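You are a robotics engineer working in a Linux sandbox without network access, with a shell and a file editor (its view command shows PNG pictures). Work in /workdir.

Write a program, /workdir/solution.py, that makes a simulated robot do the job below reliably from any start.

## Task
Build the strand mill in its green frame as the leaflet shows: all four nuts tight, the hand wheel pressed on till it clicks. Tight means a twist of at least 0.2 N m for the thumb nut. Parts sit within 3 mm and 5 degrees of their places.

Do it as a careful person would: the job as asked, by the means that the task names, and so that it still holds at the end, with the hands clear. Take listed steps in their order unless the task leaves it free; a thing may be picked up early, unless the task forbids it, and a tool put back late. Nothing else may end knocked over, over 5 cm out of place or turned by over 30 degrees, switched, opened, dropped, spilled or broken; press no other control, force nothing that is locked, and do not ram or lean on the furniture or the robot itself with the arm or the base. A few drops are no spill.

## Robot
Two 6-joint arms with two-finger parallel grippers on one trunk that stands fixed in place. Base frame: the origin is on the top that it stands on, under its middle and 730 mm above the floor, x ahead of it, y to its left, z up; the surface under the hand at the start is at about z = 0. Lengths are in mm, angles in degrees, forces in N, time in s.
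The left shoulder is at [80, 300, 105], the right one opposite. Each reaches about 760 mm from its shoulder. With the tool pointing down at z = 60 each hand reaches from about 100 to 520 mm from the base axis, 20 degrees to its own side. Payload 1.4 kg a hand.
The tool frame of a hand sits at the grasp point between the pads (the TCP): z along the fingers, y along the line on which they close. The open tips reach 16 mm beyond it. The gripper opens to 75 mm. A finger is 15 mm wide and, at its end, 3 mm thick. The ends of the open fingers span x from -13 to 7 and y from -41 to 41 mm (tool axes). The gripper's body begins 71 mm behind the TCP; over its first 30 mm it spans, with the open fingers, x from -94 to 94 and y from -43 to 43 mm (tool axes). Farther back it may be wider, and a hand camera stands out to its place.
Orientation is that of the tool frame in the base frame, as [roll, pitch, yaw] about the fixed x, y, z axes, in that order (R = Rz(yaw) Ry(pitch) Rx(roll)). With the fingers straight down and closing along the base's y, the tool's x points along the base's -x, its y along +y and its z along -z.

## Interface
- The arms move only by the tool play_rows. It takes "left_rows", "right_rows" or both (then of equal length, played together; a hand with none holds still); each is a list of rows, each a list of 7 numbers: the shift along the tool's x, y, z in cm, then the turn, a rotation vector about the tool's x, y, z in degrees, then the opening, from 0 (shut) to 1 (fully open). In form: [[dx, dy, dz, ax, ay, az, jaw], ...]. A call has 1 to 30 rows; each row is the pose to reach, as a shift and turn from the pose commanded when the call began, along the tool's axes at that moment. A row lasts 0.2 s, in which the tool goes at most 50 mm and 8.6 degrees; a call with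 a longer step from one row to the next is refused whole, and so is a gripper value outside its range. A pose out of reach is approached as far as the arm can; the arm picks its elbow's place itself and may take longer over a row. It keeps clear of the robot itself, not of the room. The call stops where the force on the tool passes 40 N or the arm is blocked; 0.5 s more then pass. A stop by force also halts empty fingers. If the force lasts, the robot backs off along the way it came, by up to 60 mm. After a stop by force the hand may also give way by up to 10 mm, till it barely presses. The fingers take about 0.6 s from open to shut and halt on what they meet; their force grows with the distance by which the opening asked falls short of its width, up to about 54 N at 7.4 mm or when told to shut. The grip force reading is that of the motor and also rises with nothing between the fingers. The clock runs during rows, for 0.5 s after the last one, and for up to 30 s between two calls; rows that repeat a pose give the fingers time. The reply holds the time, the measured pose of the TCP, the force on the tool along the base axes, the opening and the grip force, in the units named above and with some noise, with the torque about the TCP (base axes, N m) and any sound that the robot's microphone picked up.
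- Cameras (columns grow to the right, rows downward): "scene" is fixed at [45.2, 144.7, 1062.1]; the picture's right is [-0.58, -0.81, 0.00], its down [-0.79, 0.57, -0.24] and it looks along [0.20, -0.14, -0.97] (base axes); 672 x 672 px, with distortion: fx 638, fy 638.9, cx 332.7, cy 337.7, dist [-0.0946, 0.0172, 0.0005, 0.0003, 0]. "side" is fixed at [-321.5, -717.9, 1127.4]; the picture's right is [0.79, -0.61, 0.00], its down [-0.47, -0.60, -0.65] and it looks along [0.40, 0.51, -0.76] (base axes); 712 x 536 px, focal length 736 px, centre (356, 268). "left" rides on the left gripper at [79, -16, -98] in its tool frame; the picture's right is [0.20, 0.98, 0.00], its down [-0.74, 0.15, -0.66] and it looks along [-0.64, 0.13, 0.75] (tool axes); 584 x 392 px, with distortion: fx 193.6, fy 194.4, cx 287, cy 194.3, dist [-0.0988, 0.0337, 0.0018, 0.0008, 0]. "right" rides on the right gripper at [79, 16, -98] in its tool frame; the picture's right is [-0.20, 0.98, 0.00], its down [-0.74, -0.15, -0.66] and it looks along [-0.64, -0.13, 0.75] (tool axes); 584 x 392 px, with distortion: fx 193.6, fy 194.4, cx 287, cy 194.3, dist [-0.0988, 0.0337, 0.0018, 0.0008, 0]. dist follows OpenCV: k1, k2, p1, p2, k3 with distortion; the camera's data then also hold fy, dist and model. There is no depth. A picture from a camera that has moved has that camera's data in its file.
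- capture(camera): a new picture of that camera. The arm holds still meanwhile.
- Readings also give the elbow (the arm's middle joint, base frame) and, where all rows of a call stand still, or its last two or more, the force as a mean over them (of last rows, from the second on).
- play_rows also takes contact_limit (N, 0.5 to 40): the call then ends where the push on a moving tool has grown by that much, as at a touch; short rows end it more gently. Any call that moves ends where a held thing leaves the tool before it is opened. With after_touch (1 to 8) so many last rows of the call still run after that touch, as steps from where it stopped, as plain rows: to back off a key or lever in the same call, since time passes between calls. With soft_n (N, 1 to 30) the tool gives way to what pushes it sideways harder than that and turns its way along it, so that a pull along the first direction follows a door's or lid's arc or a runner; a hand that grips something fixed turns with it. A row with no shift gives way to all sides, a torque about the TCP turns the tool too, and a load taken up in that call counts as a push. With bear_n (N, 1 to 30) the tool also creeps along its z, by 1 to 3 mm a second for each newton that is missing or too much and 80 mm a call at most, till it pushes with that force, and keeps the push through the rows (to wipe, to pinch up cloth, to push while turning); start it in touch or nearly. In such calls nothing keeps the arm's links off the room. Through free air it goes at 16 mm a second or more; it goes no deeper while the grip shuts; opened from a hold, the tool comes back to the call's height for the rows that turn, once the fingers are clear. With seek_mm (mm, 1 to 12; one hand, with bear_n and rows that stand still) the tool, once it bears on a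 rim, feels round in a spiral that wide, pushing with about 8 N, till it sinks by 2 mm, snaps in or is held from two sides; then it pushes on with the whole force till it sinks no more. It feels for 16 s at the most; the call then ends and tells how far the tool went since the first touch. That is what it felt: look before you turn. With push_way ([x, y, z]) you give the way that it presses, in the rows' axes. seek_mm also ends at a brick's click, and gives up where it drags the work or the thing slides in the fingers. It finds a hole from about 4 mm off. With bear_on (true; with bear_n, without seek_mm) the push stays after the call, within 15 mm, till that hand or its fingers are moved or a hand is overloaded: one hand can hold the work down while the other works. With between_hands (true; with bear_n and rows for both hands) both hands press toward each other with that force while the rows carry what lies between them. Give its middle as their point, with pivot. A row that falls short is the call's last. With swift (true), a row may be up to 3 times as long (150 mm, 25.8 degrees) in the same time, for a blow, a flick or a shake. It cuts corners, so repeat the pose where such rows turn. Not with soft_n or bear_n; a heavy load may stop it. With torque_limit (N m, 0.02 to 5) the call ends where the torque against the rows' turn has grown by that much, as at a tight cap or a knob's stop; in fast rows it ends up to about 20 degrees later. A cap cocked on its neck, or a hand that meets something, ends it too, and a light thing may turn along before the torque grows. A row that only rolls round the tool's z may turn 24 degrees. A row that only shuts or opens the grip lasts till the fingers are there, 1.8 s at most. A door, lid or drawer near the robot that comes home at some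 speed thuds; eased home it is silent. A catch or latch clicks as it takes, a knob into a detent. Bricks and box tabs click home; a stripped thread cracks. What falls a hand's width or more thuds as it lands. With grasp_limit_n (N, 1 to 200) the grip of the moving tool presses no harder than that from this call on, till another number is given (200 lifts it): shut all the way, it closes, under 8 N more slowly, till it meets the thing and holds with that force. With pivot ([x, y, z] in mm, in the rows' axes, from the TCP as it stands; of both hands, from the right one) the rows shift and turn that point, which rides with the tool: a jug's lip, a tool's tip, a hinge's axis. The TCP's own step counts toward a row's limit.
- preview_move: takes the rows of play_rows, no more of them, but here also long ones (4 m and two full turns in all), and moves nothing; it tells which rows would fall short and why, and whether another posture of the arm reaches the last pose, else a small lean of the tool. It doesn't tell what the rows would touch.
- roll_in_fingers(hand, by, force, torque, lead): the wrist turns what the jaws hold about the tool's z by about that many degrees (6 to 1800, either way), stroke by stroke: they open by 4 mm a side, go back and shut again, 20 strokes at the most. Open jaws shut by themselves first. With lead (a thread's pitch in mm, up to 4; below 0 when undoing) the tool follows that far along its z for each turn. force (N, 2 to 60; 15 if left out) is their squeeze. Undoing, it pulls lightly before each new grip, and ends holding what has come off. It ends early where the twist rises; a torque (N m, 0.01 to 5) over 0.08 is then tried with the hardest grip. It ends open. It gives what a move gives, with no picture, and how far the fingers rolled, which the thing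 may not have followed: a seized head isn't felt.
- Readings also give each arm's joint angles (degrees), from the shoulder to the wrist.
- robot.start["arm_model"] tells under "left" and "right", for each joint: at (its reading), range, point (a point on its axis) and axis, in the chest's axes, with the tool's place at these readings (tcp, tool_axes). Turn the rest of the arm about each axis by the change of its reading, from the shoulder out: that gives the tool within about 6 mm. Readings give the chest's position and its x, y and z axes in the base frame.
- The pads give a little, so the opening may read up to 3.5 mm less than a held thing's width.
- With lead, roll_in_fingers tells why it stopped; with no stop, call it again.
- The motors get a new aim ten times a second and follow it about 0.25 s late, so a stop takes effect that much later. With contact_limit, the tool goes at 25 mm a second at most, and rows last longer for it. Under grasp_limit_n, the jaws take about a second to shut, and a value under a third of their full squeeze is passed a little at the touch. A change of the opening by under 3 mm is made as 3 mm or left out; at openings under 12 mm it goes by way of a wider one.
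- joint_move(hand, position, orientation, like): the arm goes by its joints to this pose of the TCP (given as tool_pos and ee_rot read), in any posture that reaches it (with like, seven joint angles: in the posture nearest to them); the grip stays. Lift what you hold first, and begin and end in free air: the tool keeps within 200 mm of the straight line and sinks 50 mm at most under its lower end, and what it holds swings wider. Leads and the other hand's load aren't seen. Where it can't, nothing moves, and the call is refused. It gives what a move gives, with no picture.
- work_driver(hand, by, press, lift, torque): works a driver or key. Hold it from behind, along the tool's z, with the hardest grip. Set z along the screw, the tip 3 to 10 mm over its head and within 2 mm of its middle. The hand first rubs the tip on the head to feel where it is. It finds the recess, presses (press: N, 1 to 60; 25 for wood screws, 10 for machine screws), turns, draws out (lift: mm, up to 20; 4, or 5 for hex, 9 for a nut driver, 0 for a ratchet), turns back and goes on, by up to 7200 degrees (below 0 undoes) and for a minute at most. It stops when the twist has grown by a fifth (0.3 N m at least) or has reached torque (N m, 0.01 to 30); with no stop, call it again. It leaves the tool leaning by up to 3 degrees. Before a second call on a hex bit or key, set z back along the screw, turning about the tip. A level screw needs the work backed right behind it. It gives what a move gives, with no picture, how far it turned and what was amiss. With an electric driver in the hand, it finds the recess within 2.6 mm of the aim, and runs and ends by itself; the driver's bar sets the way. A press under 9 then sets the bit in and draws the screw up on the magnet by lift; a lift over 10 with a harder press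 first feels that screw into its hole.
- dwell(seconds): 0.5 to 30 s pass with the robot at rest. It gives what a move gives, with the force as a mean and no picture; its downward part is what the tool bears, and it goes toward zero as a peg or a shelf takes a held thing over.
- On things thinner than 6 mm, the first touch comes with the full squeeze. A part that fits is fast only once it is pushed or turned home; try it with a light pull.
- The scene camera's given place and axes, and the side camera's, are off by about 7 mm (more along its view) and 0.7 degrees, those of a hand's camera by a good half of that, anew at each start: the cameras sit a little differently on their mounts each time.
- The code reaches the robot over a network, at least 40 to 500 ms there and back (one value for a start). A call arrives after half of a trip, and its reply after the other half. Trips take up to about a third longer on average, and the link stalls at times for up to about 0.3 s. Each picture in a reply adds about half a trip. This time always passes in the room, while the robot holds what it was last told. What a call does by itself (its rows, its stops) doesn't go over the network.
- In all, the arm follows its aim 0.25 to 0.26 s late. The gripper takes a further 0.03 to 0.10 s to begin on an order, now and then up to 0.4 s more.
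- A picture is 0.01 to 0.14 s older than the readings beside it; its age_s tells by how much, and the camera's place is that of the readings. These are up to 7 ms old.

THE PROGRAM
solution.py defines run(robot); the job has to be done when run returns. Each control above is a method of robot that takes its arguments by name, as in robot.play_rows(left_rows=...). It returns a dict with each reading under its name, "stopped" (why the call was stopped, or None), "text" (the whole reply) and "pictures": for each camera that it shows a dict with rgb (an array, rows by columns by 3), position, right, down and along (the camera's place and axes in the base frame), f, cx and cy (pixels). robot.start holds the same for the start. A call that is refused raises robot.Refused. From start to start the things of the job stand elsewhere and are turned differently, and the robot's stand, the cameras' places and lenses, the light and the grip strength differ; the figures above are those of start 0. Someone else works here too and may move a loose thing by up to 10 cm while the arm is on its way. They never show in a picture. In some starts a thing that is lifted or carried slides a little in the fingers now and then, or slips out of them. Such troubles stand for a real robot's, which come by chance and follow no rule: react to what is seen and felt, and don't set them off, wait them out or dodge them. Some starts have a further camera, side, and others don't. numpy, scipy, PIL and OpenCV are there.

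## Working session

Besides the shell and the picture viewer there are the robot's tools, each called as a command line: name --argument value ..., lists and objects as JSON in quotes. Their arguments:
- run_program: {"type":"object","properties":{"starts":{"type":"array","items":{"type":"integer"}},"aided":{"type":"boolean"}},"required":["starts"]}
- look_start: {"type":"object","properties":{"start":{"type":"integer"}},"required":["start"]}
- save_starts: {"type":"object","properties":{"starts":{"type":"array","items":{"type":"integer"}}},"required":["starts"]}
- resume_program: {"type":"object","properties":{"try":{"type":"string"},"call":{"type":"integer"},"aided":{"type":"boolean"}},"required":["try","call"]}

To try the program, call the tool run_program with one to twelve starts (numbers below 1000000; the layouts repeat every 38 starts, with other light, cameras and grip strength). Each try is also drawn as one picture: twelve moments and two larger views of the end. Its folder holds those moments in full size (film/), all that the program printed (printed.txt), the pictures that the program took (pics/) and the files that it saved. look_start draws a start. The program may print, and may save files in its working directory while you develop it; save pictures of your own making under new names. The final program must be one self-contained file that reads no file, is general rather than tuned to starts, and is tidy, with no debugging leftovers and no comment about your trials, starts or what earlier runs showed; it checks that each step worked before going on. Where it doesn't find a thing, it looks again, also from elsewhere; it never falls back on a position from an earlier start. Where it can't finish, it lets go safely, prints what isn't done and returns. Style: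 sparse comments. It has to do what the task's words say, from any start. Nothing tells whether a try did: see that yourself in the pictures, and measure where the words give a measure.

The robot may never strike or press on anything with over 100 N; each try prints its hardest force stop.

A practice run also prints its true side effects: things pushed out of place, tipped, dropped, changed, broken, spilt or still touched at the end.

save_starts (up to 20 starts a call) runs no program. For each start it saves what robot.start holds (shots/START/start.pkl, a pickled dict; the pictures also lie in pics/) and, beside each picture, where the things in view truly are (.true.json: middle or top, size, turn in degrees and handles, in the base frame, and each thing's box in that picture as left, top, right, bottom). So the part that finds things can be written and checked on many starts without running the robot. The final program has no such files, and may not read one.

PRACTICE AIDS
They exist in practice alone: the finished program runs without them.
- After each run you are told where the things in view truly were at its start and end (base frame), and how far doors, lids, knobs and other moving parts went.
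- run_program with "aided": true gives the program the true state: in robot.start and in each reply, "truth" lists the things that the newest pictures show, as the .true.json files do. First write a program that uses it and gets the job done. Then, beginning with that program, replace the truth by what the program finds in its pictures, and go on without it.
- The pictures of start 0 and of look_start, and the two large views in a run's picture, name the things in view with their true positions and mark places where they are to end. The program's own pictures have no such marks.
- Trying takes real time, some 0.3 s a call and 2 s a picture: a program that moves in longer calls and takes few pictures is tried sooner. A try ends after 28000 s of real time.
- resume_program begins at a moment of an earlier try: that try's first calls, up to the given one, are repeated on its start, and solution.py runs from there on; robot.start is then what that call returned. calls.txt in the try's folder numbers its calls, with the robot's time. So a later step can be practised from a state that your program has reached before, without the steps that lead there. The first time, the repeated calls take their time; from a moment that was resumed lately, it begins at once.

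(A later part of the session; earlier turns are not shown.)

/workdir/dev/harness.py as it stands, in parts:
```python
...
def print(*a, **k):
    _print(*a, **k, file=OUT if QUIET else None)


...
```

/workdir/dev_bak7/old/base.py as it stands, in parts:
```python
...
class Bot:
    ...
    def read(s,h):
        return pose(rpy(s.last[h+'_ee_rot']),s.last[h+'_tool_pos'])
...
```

run_program --starts '[1003,74,1002,1004,1005,1006,1007]' --aided true

```text
start 1003: the program ran to its end; ended at 1794 s after 864 calls; force stops 0; side effects: none; picture: runs/038_start1003/film.png
truly, at the start (base frame, mm): brass bearing block middle [213.0, 319.0, 13.0], turned -75.0 degrees; black spacer block middle [165.0, 196.0, 16.0], turned -173.0 degrees; brass bearing block middle [304.0, 315.0, 13.0], turned -91.0 degrees; brass bearing block middle [106.0, 563.0, 13.0], turned 44.0 degrees; black spacer block middle [372.0, 114.0, 16.0], turned -91.0 degrees; brass bearing block middle [227.0, 372.0, 13.0], turned -68.0 degrees; steel roller middle [203.0, 484.0, 25.0], turned 0.0 degrees; red rubber roller middle [267.0, 495.0, 25.0], turned 0.0 degrees; clamp bar middle [315.0, 4.0, 18.0], turned -90.0 degrees; clamp bar middle [315.0, -54.0, 18.0], turned -90.0 degrees; blue strand guide middle [285.0, -160.0, 46.0], turned -90.0 degrees; thumb nut middle [339.0, -110.0, 8.0], turned -60.0 degrees; thumb nut middle [18.0, -170.0, 8.0], turned -52.0 degrees; thumb nut middle [390.0, -41.0, 8.0], turned -113.0 degrees; thumb nut middle [380.0, 209.0, 8.0], turned -92.0 degrees; wooden hand wheel middle [187.0, -6.0, 16.0], turned -169.0 degrees
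truly, at the end (base frame, mm): brass bearing block middle [285.0, 115.0, 58.0], turned -90.0 degrees; black spacer block middle [285.0, 205.0, 87.0], turned -90.0 degrees; brass bearing block middle [285.0, 205.0, 115.0], turned -90.0 degrees; brass bearing block middle [285.0, 205.0, 58.0], turned -90.0 degrees; black spacer block middle [285.0, 115.0, 87.0], turned 90.0 degrees; brass bearing block middle [285.0, 115.0, 115.0], turned 89.0 degrees; steel roller middle [285.0, 149.0, 71.0], turned 0.0 degrees; red rubber roller middle [285.0, 160.0, 102.0], turned -180.0 degrees; clamp bar middle [285.0, 115.0, 132.0], turned -89.0 degrees; clamp bar middle [286.0, 205.0, 132.0], turned -90.0 degrees; blue strand guide middle [285.0, -160.0, 46.0], turned -90.0 degrees; thumb nut middle [311.0, 115.0, 144.0], turned -29.0 degrees; thumb nut middle [18.0, -170.0, 8.0], turned -52.0 degrees; thumb nut middle [259.0, 205.0, 144.0], turned -70.0 degrees; thumb nut middle [311.0, 205.0, 144.0], turned 143.0 degrees; wooden hand wheel middle [187.0, -6.0, 16.0], turned -169.0 degrees
doubt lower left brass block 0.19 n7 [-0.09  0.7  -0.86] 98
set down brass block [ 72.24 218.03] -5 124
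set down steel roller [-154.54 -256.13] -5 182
set down spacer block [ 72.24 218.03] -5 276
set down brass block [ 47.14 193.12] -5 394
TROUBLE 822 there is no way to take a thumb nut
TROUBLE 827 there is no way to take a thumb nut
TROUBLE 831 there is no way to take a thumb nut
TROUBLE 835 there is no way to take a thumb nut
TROUBLE 839 there is no way to take a thumb nut
TROUBLE 843 there is no way to take a thumb nut
TROUBLE 847 there is no way to take a thumb nut
TROUBLE 851 there is no way to take a thumb nut
TROUBLE 855 there is no way to take a thumb nut
TROUBLE 859 there is no way to take a thumb nut
TROUBLE 863 there is no way to take a thumb nut
GAVE UP there is no way to take a thumb nut
done 13 of 16
calls 864 cpu 284

start 74: the program ran to its end; ended at 1827 s after 997 calls; force stops 0; side effects: none; picture: runs/038_start74/film.png
truly, at the start (base frame, mm): brass bearing block middle [434.0, 199.0, 13.0], turned -113.0 degrees; black spacer block middle [108.0, -58.0, 16.0], turned 174.0 degrees; brass bearing block middle [314.0, 135.0, 13.0], turned -57.0 degrees; brass bearing block middle [181.0, 45.0, 13.0], turned -45.0 degrees; black spacer block middle [184.0, 201.0, 16.0], turned -37.0 degrees; brass bearing block middle [425.0, 102.0, 13.0], turned -68.0 degrees; steel roller middle [253.0, 334.0, 25.0], turned 0.0 degrees; red rubber roller middle [317.0, 345.0, 25.0], turned 0.0 degrees; clamp bar middle [365.0, -146.0, 18.0], turned -90.0 degrees; clamp bar middle [365.0, -204.0, 18.0], turned -90.0 degrees; blue strand guide middle [335.0, -310.0, 46.0], turned -90.0 degrees; thumb nut middle [198.0, -65.0, 8.0], turned -39.0 degrees; thumb nut middle [73.0, 66.0, 8.0], turned -141.0 degrees; thumb nut middle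 [205.0, 150.0, 8.0], turned -87.0 degrees; thumb nut middle [466.0, -220.0, 8.0], turned 12.0 degrees; wooden hand wheel middle [68.0, -138.0, 16.0], turned 54.0 degrees
truly, at the end (base frame, mm): brass bearing block middle [335.0, 55.0, 58.0], turned -90.0 degrees; black spacer block middle [335.0, -35.0, 87.0], turned 90.0 degrees; brass bearing block middle [335.0, -35.0, 115.0], turned -90.0 degrees; brass bearing block middle [335.0, -35.0, 58.0], turned -90.0 degrees; black spacer block middle [335.0, 55.0, 87.0], turned -90.0 degrees; brass bearing block middle [335.0, 55.0, 115.0], turned -91.0 degrees; steel roller middle [335.0, 1.0, 71.0], turned 0.0 degrees; red rubber roller middle [335.0, 9.0, 102.0], turned 180.0 degrees; clamp bar middle [334.0, 54.0, 132.0], turned -90.0 degrees; clamp bar middle [334.0, -35.0, 132.0], turned -90.0 degrees; blue strand guide middle [276.0, 10.0, 57.0], turned 90.0 degrees; thumb nut middle [309.0, -35.0, 144.0], turned -82.0 degrees; thumb nut middle [361.0, -35.0, 144.0], turned 32.0 degrees; thumb nut middle [309.0, 55.0, 144.0], turned 7.0 degrees; thumb nut middle [361.0, 55.0, 144.0], turned -87.0 degrees; wooden hand wheel middle [335.0, -69.0, 71.0], turned 0.0 degrees
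peck lower right brass block [0. 0.] [ 0.99 -0.24] -4.0 49
!stopped 225 stopped in row 5 (left hand): the held thing left the tool; the commanded pose is now the measured o
TROUBLE 225 the left arm stopped in row 5 (left hand): the held thing left the tool; the commanded pos
forget red roller [-17.83 336.93  54.9 ] 225
part red roller [-16.79 337.32  24.94] 0 1.0 0.55 0.77 233
TROUBLE 311 the brass block does not lie as it did
forget brass block [89.92 92.3  13.  ] 317
part brass block [ 81.34 155.1   13.  ] 17 -1.0 0.49 0.55 317
!stopped 330 stopped in row 5 (left hand): the held thing left the tool; the commanded pose is now the measured o
TROUBLE 330 the left arm stopped in row 5 (left hand): the held thing left the tool; the commanded pos
forget brass block [ 84.28 155.08  41.17] 330
part brass block [ 83.35 153.94  13.  ] -164 -1.0 0.53 0.31 334
!stopped 350 stopped in row 5 (left hand): the held thing left the tool; the commanded pose is now the measured o
TROUBLE 350 the left arm stopped in row 5 (left hand): the held thing left the tool; the commanded pos
forget brass block [ 86.57 153.73  42.54] 350
part brass block [ 90.09 152.65  13.  ] -169 -1.0 0.62 0.25 354
barred 926 [  9.17   0.3  -15.09   0.12   0.18  -0.19]
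TROUBLE 926 the right hand does not get to the hand wheel
!sound 962 snap
done 16 of 16
calls 997 cpu 69

start 1002: the program ran to its end; ended at 1842 s after 894 calls; force stops 0; side effects: none; picture: runs/038_start1002/film.png
truly, at the start (base frame, mm): brass bearing block middle [45.0, 103.0, 13.0], turned 121.0 degrees; black spacer block middle [158.0, 207.0, 16.0], turned 20.0 degrees; brass bearing block middle [352.0, 229.0, 13.0], turned -120.0 degrees; brass bearing block middle [208.0, 238.0, 13.0], turned -53.0 degrees; black spacer block middle [294.0, 316.0, 16.0], turned -38.0 degrees; brass bearing block middle [363.0, 277.0, 13.0], turned -91.0 degrees; steel roller middle [253.0, 434.0, 25.0], turned 0.0 degrees; red rubber roller middle [317.0, 445.0, 25.0], turned 0.0 degrees; clamp bar middle [365.0, -46.0, 18.0], turned -90.0 degrees; clamp bar middle [365.0, -104.0, 18.0], turned -90.0 degrees; blue strand guide middle [335.0, -210.0, 46.0], turned -90.0 degrees; thumb nut middle [209.0, 110.0, 8.0], turned -1.0 degrees; thumb nut middle [444.0, 103.0, 8.0], turned -55.0 degrees; thumb nut middle [217.0, 5.0, 8.0], turned 133.0 degrees; thumb nut middle [444.0, 32.0, 8.0], turned 98.0 degrees; wooden hand wheel middle [136.0, -170.0, 16.0], turned 3.0 degrees
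truly, at the end (base frame, mm): brass bearing block middle [335.0, 65.0, 58.0], turned -90.0 degrees; black spacer block middle [335.0, 65.0, 87.0], turned -90.0 degrees; brass bearing block middle [335.0, 65.0, 115.0], turned -90.0 degrees; brass bearing block middle [335.0, 155.0, 58.0], turned -90.0 degrees; black spacer block middle [335.0, 155.0, 87.0], turned -90.0 degrees; brass bearing block middle [335.0, 155.0, 115.0], turned -90.0 degrees; steel roller middle [335.0, 101.0, 71.0], turned 180.0 degrees; red rubber roller middle [335.0, 110.0, 102.0], turned 180.0 degrees; clamp bar middle [335.0, 155.0, 132.0], turned -90.0 degrees; clamp bar middle [335.0, 65.0, 132.0], turned -90.0 degrees; blue strand guide middle [277.0, 110.0, 57.0], turned -90.0 degrees; thumb nut middle [309.0, 65.0, 144.0], turned 75.0 degrees; thumb nut middle [361.0, 155.0, 144.0], turned -11.0 degrees; thumb nut middle [309.0, 155.0, 144.0], turned 97.0 degrees; thumb nut middle [361.0, 65.0, 144.0], turned 20.0 degrees; wooden hand wheel middle [335.0, 31.0, 71.0], turned 0.0 degrees
doubt lower left brass block 0.24 n9 [-0.08  0.7  -0.6 ] 58
set down steel roller [ 80.39 254.42] -5 116
slid spacer block 169 [-2.9  -0.15 -0.11  0.03  0.04 -0.09]
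peck back right thumb nut [0. 0.] [0.17 0.54] 1.2 730
!sound 858 snap
done 16 of 16
calls 894 cpu 63

start 1004: the simulator could not run this start; take another

start 1005: the program ran to its end; ended at 1844 s after 920 calls; force stops 0; side effects: none; picture: runs/038_start1005/film.png
truly, at the start (base frame, mm): brass bearing block middle [458.0, 30.0, 13.0], turned 165.0 degrees; black spacer block middle [269.0, 127.0, 16.0], turned -66.0 degrees; brass bearing block middle [350.0, 119.0, 13.0], turned -94.0 degrees; brass bearing block middle [292.0, 177.0, 13.0], turned -142.0 degrees; black spacer block middle [192.0, -103.0, 16.0], turned -64.0 degrees; brass bearing block middle [423.0, 172.0, 13.0], turned -87.0 degrees; steel roller middle [253.0, 334.0, 25.0], turned 0.0 degrees; red rubber roller middle [317.0, 345.0, 25.0], turned 0.0 degrees; clamp bar middle [365.0, -146.0, 18.0], turned -90.0 degrees; clamp bar middle [365.0, -204.0, 18.0], turned -90.0 degrees; blue strand guide middle [335.0, -310.0, 46.0], turned -90.0 degrees; thumb nut middle [76.0, -163.0, 8.0], turned 110.0 degrees; thumb nut middle [181.0, -18.0, 8.0], turned -10.0 degrees; thumb nut middle [483.0, -296.0, 8.0], turned 11.0 degrees; thumb nut middle [384.0, -354.0, 8.0], turned 10.0 degrees; wooden hand wheel middle [418.0, -79.0, 16.0], turned 32.0 degrees
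truly, at the end (base frame, mm): brass bearing block middle [335.0, -35.0, 58.0], turned 90.0 degrees; black spacer block middle [335.0, -35.0, 87.0], turned -90.0 degrees; brass bearing block middle [335.0, -35.0, 115.0], turned -90.0 degrees; brass bearing block middle [335.0, 55.0, 58.0], turned -90.0 degrees; black spacer block middle [335.0, 55.0, 87.0], turned 90.0 degrees; brass bearing block middle [335.0, 55.0, 115.0], turned -90.0 degrees; steel roller middle [335.0, 1.0, 71.0], turned -180.0 degrees; red rubber roller middle [335.0, 11.0, 102.0], turned 180.0 degrees; clamp bar middle [334.0, 55.0, 132.0], turned -90.0 degrees; clamp bar middle [335.0, -34.0, 132.0], turned -90.0 degrees; blue strand guide middle [277.0, 10.0, 57.0], turned 90.0 degrees; thumb nut middle [361.0, 55.0, 144.0], turned -178.0 degrees; thumb nut middle [361.0, -35.0, 144.0], turned -85.0 degrees; thumb nut middle [309.0, -35.0, 144.0], turned -71.0 degrees; thumb nut middle [309.0, 55.0, 144.0], turned -17.0 degrees; wooden hand wheel middle [336.0, -69.0, 71.0], turned -180.0 degrees
TROUBLE 131 the spacer block does not lie as it did
forget spacer block [-142.87 -113.94   15.5 ] 171
part spacer block [-198.8   -68.99   15.5 ] 25 1.0 0.82 0.63 171
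peck front left thumb nut [0. 0.] [0.14 0.  ] -0.1 617
set down thumb nut [-187.11  -12.18] -3 735
!sound 885 snap
done 16 of 16
calls 920 cpu 67

start 1006: the program ran to its end; ended at 1750 s after 932 calls; force stops 0; side effects: none; picture: runs/038_start1006/film.png
truly, at the start (base frame, mm): brass bearing block middle [302.0, 180.0, 13.0], turned -5.0 degrees; black spacer block middle [144.0, -33.0, 16.0], turned -70.0 degrees; brass bearing block middle [392.0, 155.0, 13.0], turned -76.0 degrees; brass bearing block middle [397.0, 272.0, 13.0], turned 38.0 degrees; black spacer block middle [423.0, -78.0, 16.0], turned -107.0 degrees; brass bearing block middle [355.0, 206.0, 13.0], turned -84.0 degrees; steel roller middle [253.0, 334.0, 25.0], turned 0.0 degrees; red rubber roller middle [317.0, 345.0, 25.0], turned 0.0 degrees; clamp bar middle [365.0, -146.0, 18.0], turned -90.0 degrees; clamp bar middle [365.0, -204.0, 18.0], turned -90.0 degrees; blue strand guide middle [335.0, -310.0, 46.0], turned -90.0 degrees; thumb nut middle [406.0, -277.0, 8.0], turned 47.0 degrees; thumb nut middle [234.0, -203.0, 8.0], turned 161.0 degrees; thumb nut middle [284.0, -446.0, 8.0], turned 173.0 degrees; thumb nut middle [217.0, 132.0, 8.0], turned 113.0 degrees; wooden hand wheel middle [265.0, -131.0, 16.0], turned 145.0 degrees
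truly, at the end (base frame, mm): brass bearing block middle [335.0, -35.0, 58.0], turned 90.0 degrees; black spacer block middle [335.0, 55.0, 87.0], turned 90.0 degrees; brass bearing block middle [335.0, -35.0, 115.0], turned -90.0 degrees; brass bearing block middle [335.0, 55.0, 58.0], turned 90.0 degrees; black spacer block middle [335.0, -35.0, 87.0], turned -90.0 degrees; brass bearing block middle [335.0, 55.0, 115.0], turned -90.0 degrees; steel roller middle [335.0, 1.0, 71.0], turned -180.0 degrees; red rubber roller middle [335.0, 9.0, 102.0], turned 180.0 degrees; clamp bar middle [335.0, 54.0, 132.0], turned -90.0 degrees; clamp bar middle [335.0, -35.0, 132.0], turned -91.0 degrees; blue strand guide middle [277.0, 10.0, 57.0], turned -90.0 degrees; thumb nut middle [309.0, -35.0, 144.0], turned -60.0 degrees; thumb nut middle [361.0, 55.0, 144.0], turned -172.0 degrees; thumb nut middle [361.0, -35.0, 144.0], turned 129.0 degrees; thumb nut middle [309.0, 55.0, 144.0], turned -173.0 degrees; wooden hand wheel middle [336.0, -69.0, 71.0], turned -180.0 degrees
TROUBLE 66 the brass block does not lie as it did
forget brass block [-33.71 169.56  13.  ] 72
part brass block [-69.66 119.47  13.  ] 89 1.0 0.69 0.46 72
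set down spacer block [-199.97   46.28] -5 205
peck right spacer block [0. 0.] [0.16 0.27] -3.4 231
doubt back right thumb nut 0.18 n17 [ 0.    0.01 -0.26] 772
!sound 895 snap
done 16 of 16
calls 932 cpu 60

start 1007: the program ran to its end; ended at 1606 s after 856 calls; force stops 0; side effects: none; picture: runs/038_start1007/film.png
truly, at the start (base frame, mm): brass bearing block middle [67.0, 449.0, 13.0], turned -76.0 degrees; black spacer block middle [145.0, 193.0, 16.0], turned 82.0 degrees; brass bearing block middle [378.0, 240.0, 13.0], turned -74.0 degrees; brass bearing block middle [216.0, 306.0, 13.0], turned 129.0 degrees; black spacer block middle [373.0, -4.0, 16.0], turned -6.0 degrees; brass bearing block middle [277.0, 333.0, 13.0], turned -129.0 degrees; steel roller middle [203.0, 434.0, 25.0], turned 0.0 degrees; red rubber roller middle [267.0, 445.0, 25.0], turned 0.0 degrees; clamp bar middle [315.0, -46.0, 18.0], turned -90.0 degrees; clamp bar middle [315.0, -104.0, 18.0], turned -90.0 degrees; blue strand guide middle [285.0, -210.0, 46.0], turned -90.0 degrees; thumb nut middle [271.0, 233.0, 8.0], turned -27.0 degrees; thumb nut middle [229.0, -1.0, 8.0], turned -86.0 degrees; thumb nut middle [403.0, -161.0, 8.0], turned 175.0 degrees; thumb nut middle [175.0, 35.0, 8.0], turned 82.0 degrees; wooden hand wheel middle [34.0, -140.0, 16.0], turned 35.0 degrees
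truly, at the end (base frame, mm): brass bearing block middle [-14.0, 418.0, 13.0], turned -61.0 degrees; black spacer block middle [285.0, 65.0, 87.0], turned 90.0 degrees; brass bearing block middle [285.0, 65.0, 58.0], turned 90.0 degrees; brass bearing block middle [285.0, 155.0, 58.0], turned 90.0 degrees; black spacer block middle [285.0, 155.0, 87.0], turned 90.0 degrees; brass bearing block middle [285.0, 155.0, 115.0], turned -90.0 degrees; steel roller middle [285.0, 100.0, 71.0], turned 0.0 degrees; red rubber roller middle [285.0, 110.0, 102.0], turned 180.0 degrees; clamp bar middle [315.0, -46.0, 18.0], turned -90.0 degrees; clamp bar middle [315.0, -104.0, 18.0], turned -90.0 degrees; blue strand guide middle [285.0, -210.0, 46.0], turned -90.0 degrees; thumb nut middle [271.0, 233.0, 8.0], turned -27.0 degrees; thumb nut middle [229.0, -1.0, 8.0], turned -86.0 degrees; thumb nut middle [403.0, -161.0, 8.0], turned 175.0 degrees; thumb nut middle [175.0, 35.0, 8.0], turned 82.0 degrees; wooden hand wheel middle [34.0, -140.0, 16.0], turned 35.0 degrees
TROUBLE 65 the brass block does not lie as it did
forget brass block [-217.84  345.3    13.  ] 71
set down brass block [ 88.27 285.31] -9 138
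peck lower right brass block [0. 0.] [0.81 1.22] -3.1 169
set down steel roller [ 88.27 280.86] -5 224
TROUBLE 475 no brass block is to be seen
TROUBLE 513 no brass block is to be seen
TROUBLE 551 no brass block is to be seen
TROUBLE 589 no brass block is to be seen
TROUBLE 627 no brass block is to be seen
TROUBLE 665 no brass block is to be seen
TROUBLE 703 no brass block is to be seen
TROUBLE 741 no brass block is to be seen
TROUBLE 779 no brass block is to be seen
TROUBLE 817 no brass block is to be seen
TROUBLE 855 no brass block is to be seen
GAVE UP no brass block is to be seen
done 7 of 16
calls 856 cpu 99
```

```bash
cd /workdir/runs; ls -d *_start15 *_start53 *_start91 *_start1003 *_start19 *_start57 *_start1007 2>/dev/null; cat ../dev/p1.py; cat ../dev/t2_.py; cat ../dev/rp.py; grep -n "plan thumb\|TROUBLE\|nudge" 038_start1003/out.txt | tail -30
```

```text
030_start15
030_start19
032_start53
037_start1003
037_start1007
037_start57
038_start1003
038_start1007
exec(open('/workdir/dev/lib.py').read())
import f2,io,contextlib
class FakeRobot:
    def preview_move(s,**k):return {'text':''}
KN={'brass':BRASS,'spacer':SPACER,'steel':STEEL,'red':RED,'clamp':BAR,'nut':NUT,'wheel':WHEEL,'guide':GUIDE}
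def truthM(th):
    g=[t for t in th if 'guide' in t['name']][0]
    return flat(*g['centre'][:2],0,g['yaw']+90)@flat(0,320)
def true_parts(th,Mt):
    out=[]
    for x in th:
        k=[v for n,v in KN.items() if n in x['name']]
        if not k:continue
        k=k[0];c=carry(inv(Mt),np.array(x['centre']));yaw=x['yaw']+90-heading(Mt)
        if k in(STEEL,RED):T=pose((c[0],335,25))
        elif k is WHEEL:T=flat(c[0],c[1],25)
        else:T=flat(*c,yaw)@pose(R=rot(OVER if x['tilt']>120 else UPRIGHT))
        out.append(Part(k,T))
    return out
def fake(n):
    r=FakeRobot();r.start=pickle.load(open(f'../shots/{n}/start.pkl','rb'))
    with contextlib.redirect_stdout(io.StringIO()):b=Job(r)
    th=f2.truth(n);Mt=truthM(th);b.margin=0
    for a in b.arms:a.origin=inv(Mt)@a.base;a.q=a.parked
    b.parts=true_parts(th,Mt);b.leaflet=f2.R[n][2] if n!=6 else flat(160,0)
    b.holders={HOLDERS[0]:flat(-50,335),HOLDERS[1]:flat(0,-320),HOLDERS[2]:flat(30,-185)}
    return b
if __name__=='__main__':
  for n in map(int,sys.argv[1:]) if sys.argv[1:] else f2.R:
    b=fake(n);o=[];t=time.time()
    for step in b.steps:
        for _ in range(10):
            empty=[s for s in step if not s.part]
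            if not empty:break
            parts=[p for p in b.parts if p.state=='loose' and p.kind is step[0].kind]
            if not parts:o.append('none');break
            m=b.plan(parts,empty)
            if m.cost==np.inf:o.append(step[0].kind.name[:3]+':----');break
            o.append('%s%s:%s%.0f'%('' if m.seat else '>',m.part.kind.name[:3],m.arm.name[0].upper(),m.cost)+('/%d'%m.fall if m.fall else ''))
            m.part.T=m.rest
            if m.seat:m.seat.part=m.part;m.part.state='placed'
    print(n,*o,'%.0fs'%(time.time()-t),flush=True)
exec(open('/workdir/dev/rp.py').read())
replay(*map(int,sys.argv[1:5]))
exec(open('/workdir/dev/lib.py').read())
class Stop(BaseException):pass
class Replay:
    Refused=type('Refused',(Exception,),{})
    def __init__(s,R,n,end): s.R,s.n,s.end=R,n,end
    def __getattr__(s,name):
        def call(**k):
            s.n+=1
            if s.n>s.end: raise Stop
            nm,kk,r=s.R.log[s.n];assert nm==name,(s.n,nm,name)
            r=dict(r);r['pictures']={c:s.R.pic(s.n,c) for c in r['pictures']}
            return r
        return call
def NOTE(*a):pass
def mark(*a):pass
def replay(run,st,n,end):
    R=Run(run,st);job=thaw(R.check[n][1],Replay(R,n,end))
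    try: job.build()
    except Stop: pass
    return job
488:plan thumb nut [92.56 49.56  8.  ] left back left thumb nut 4 0.0
494:plan thumb nut [94.   49.35  8.  ] left back left thumb nut 4 0.0
543:plan thumb nut [ 102.49 -198.14    8.  ] left front left thumb nut 5 0.0
549:plan thumb nut [ 106.58 -199.62    8.  ] left front left thumb nut 5 0.0
599:plan thumb nut [  55.03 -266.      8.  ] left back right thumb nut 5 0.0
604:plan thumb nut [  54.18 -270.22    8.  ] left back right thumb nut 5 0.0
657:plan thumb nut [-266.53 -331.35    8.  ] right None 55 0.0
662:>> TROUBLE 822 there is no way to take a thumb nut
668:>> TROUBLE 827 there is no way to take a thumb nut
674:nudge inf inf
675:>> TROUBLE 831 there is no way to take a thumb nut
682:nudge inf inf
683:>> TROUBLE 835 there is no way to take a thumb nut
690:nudge inf inf
691:>> TROUBLE 839 there is no way to take a thumb nut
698:nudge inf inf
699:>> TROUBLE 843 there is no way to take a thumb nut
706:nudge inf inf
707:>> TROUBLE 847 there is no way to take a thumb nut
714:nudge inf inf
715:>> TROUBLE 851 there is no way to take a thumb nut
722:nudge inf inf
723:>> TROUBLE 855 there is no way to take a thumb nut
730:nudge inf inf
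731:>> TROUBLE 859 there is no way to take a thumb nut
738:nudge inf inf
739:>> TROUBLE 863 there is no way to take a thumb nut
```

View /workdir/runs/038_start1003/film.png

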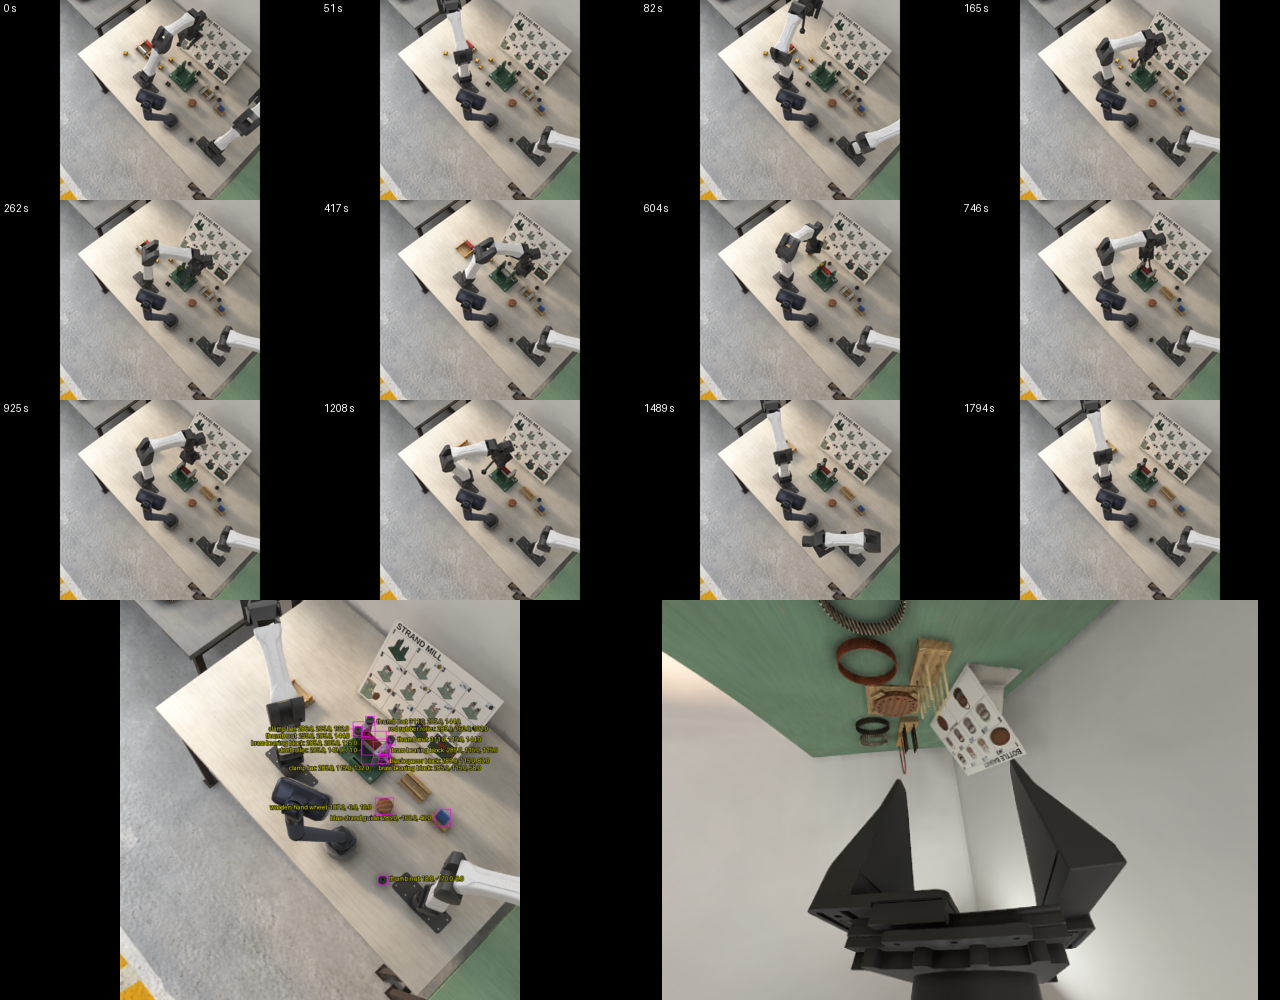

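```bash
cd /workdir/dev; cat lib.py; grep -h "plan thumb" ../runs/030_start15/out.txt ../runs/032_start53/out.txt | cut -c1-100; grep -n "plan thumb" -A3 ../runs/038_start1003/out.txt | tail -8 | cut -c1-200; cat > n1.py <<'E'
exec(open('/workdir/dev/lib.py').read())
import glob,os
rows=[]
for d in sorted(glob.glob('/workdir/runs/03[0-9]_start*')):
    f=d+'/printed.txt'
    if not os.path.exists(d+'/log.pkl'): continue
    print(os.path.basename(d), end=' ')
print()
print(os.listdir('/workdir/runs/038_start1003'))
E
python3 n1.py
```

```text
for _f in ['geo','see','parts','chain','room','find','arm','bench','plan','job','harness','dbg']:
    exec(compile(open(f'/workdir/dev/{_f}.py').read(),_f,'exec'))
plan thumb nut [  51.5  -267.43    8.  ] left back left thumb nut 4 0.0
plan thumb nut [  52.45 -268.28    8.  ] left back left thumb nut 4 0.0
plan thumb nut [93.4  50.16  8.  ] left front left thumb nut 5 0.0
plan thumb nut [94.52 47.72  8.  ] left front left thumb nut 5 0.0
plan thumb nut [ 102.56 -200.01    8.  ] left front left thumb nut 4 0.0
plan thumb nut [ 102.98 -200.85    8.  ] left front left thumb nut 5 0.0
plan thumb nut [94.52 47.72  8.  ] left front right thumb nut 11 0.0
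plan thumb nut [115.12  93.26   8.  ] left back right thumb nut 7 0.0
plan thumb nut [-266.12 -329.31    8.  ] right None 23 0.0
plan thumb nut [-262.61 -336.14    8.  ] right None 53 0.0
plan thumb nut [-262.61 -336.14    8.  ] right None 65 0.0
plan thumb nut [-262.71 -335.69    8.  ] right None 46 0.0
plan thumb nut [-262.71 -335.69    8.  ] right None 58 0.0
plan thumb nut [-262.99 -335.27    8.  ] right None 75 0.0
plan thumb nut [-262.99 -335.27    8.  ] right None 87 0.0
plan thumb nut [-262.81 -334.46    8.  ] right None 68 0.0
plan thumb nut [-262.33 -334.28    8.  ] right None 48 0.0
plan thumb nut [-159.05 -225.59    8.  ] left front right thumb nut 5 0.0
plan thumb nut [-160.54 -222.83    8.  ] left front right thumb nut 5 0.0
plan thumb nut [  52.19 -266.89    8.  ] left back left thumb nut 4 0.0
plan thumb nut [  52.11 -270.28    8.  ] left back left thumb nut 4 0.0
plan thumb nut [ 102.68 -201.48    8.  ] left front left thumb nut 5 0.0
plan thumb nut [ 105.2  -200.15    8.  ] left front left thumb nut 5 0.0
plan thumb nut [93.61 53.46  8.  ] left back right thumb nut 5 0.0
plan thumb nut [94.16 50.04  8.  ] left back right thumb nut 5 0.0
plan thumb nut [-270.97 -331.93    8.  ] right None 55 0.0
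plan thumb nut [-267.87 -334.      8.  ] right None 60 0.0
plan thumb nut [-169.6   -89.5    10.63] left front right thumb nut 2 0.0
605-  locate thumb nut 0.90 a0.90 n78 s1.7 True 707 [0.2  0.41 3.06] [ 0.29 -0.02  0.97  0.05  0.07 -0.01]
606-  locate thumb nut 0.93 a0.94 n95 s0.8 True 710 [0.87 0.86 0.7 ] [-0.07 -0.08  0.14  0.    0.01  0.01]
607-  locate thumb nut 0.79 a0.94 n88 s0.9 True 715 [-0.27  0.66  0.51] [-0.13  0.04 -0.3  -0.02 -0.01  0.01]
--
657:plan thumb nut [-266.53 -331.35    8.  ] right None 55 0.0
658-  recognise 822 [('thumb', '0.57/39', '1.0'), ('thumb', '0.57/24', '1.0'), ('space', '0.12/0', '1.0')]
659-  locate thumb nut 0.57 a0.90 n50 s1.1 True 822 [ 0.41 -0.12 -0.59] [-0.75  0.04  2.47  0.16  0.28  0.05]
660-  review thumb nut [-263.14 -336.23    8.  ] 0.40
030_start15 030_start17 030_start18 030_start22 030_start23 030_start33 030_start4 031_start33 032_start18 032_start4 032_start53 032_start55 032_start60 032_start63 033_start4 033_start63 034_start4 034_start63 035_start101 035_start24 035_start26 035_start27 035_start29 035_start30 035_start31 035_start42 036_start24 036_start27 036_start3 036_start32 036_start34 036_start35 036_start36 036_start54 037_start1001 037_start1008 037_start37 037_start57 037_start67 038_start1002 038_start1003 038_start1005 038_start1006 038_start1007 038_start74 
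['film', 'calls.txt', 'solution.py', 'printed.txt', 'out.txt', 'pics', 'log.pkl', 'film.png']
```

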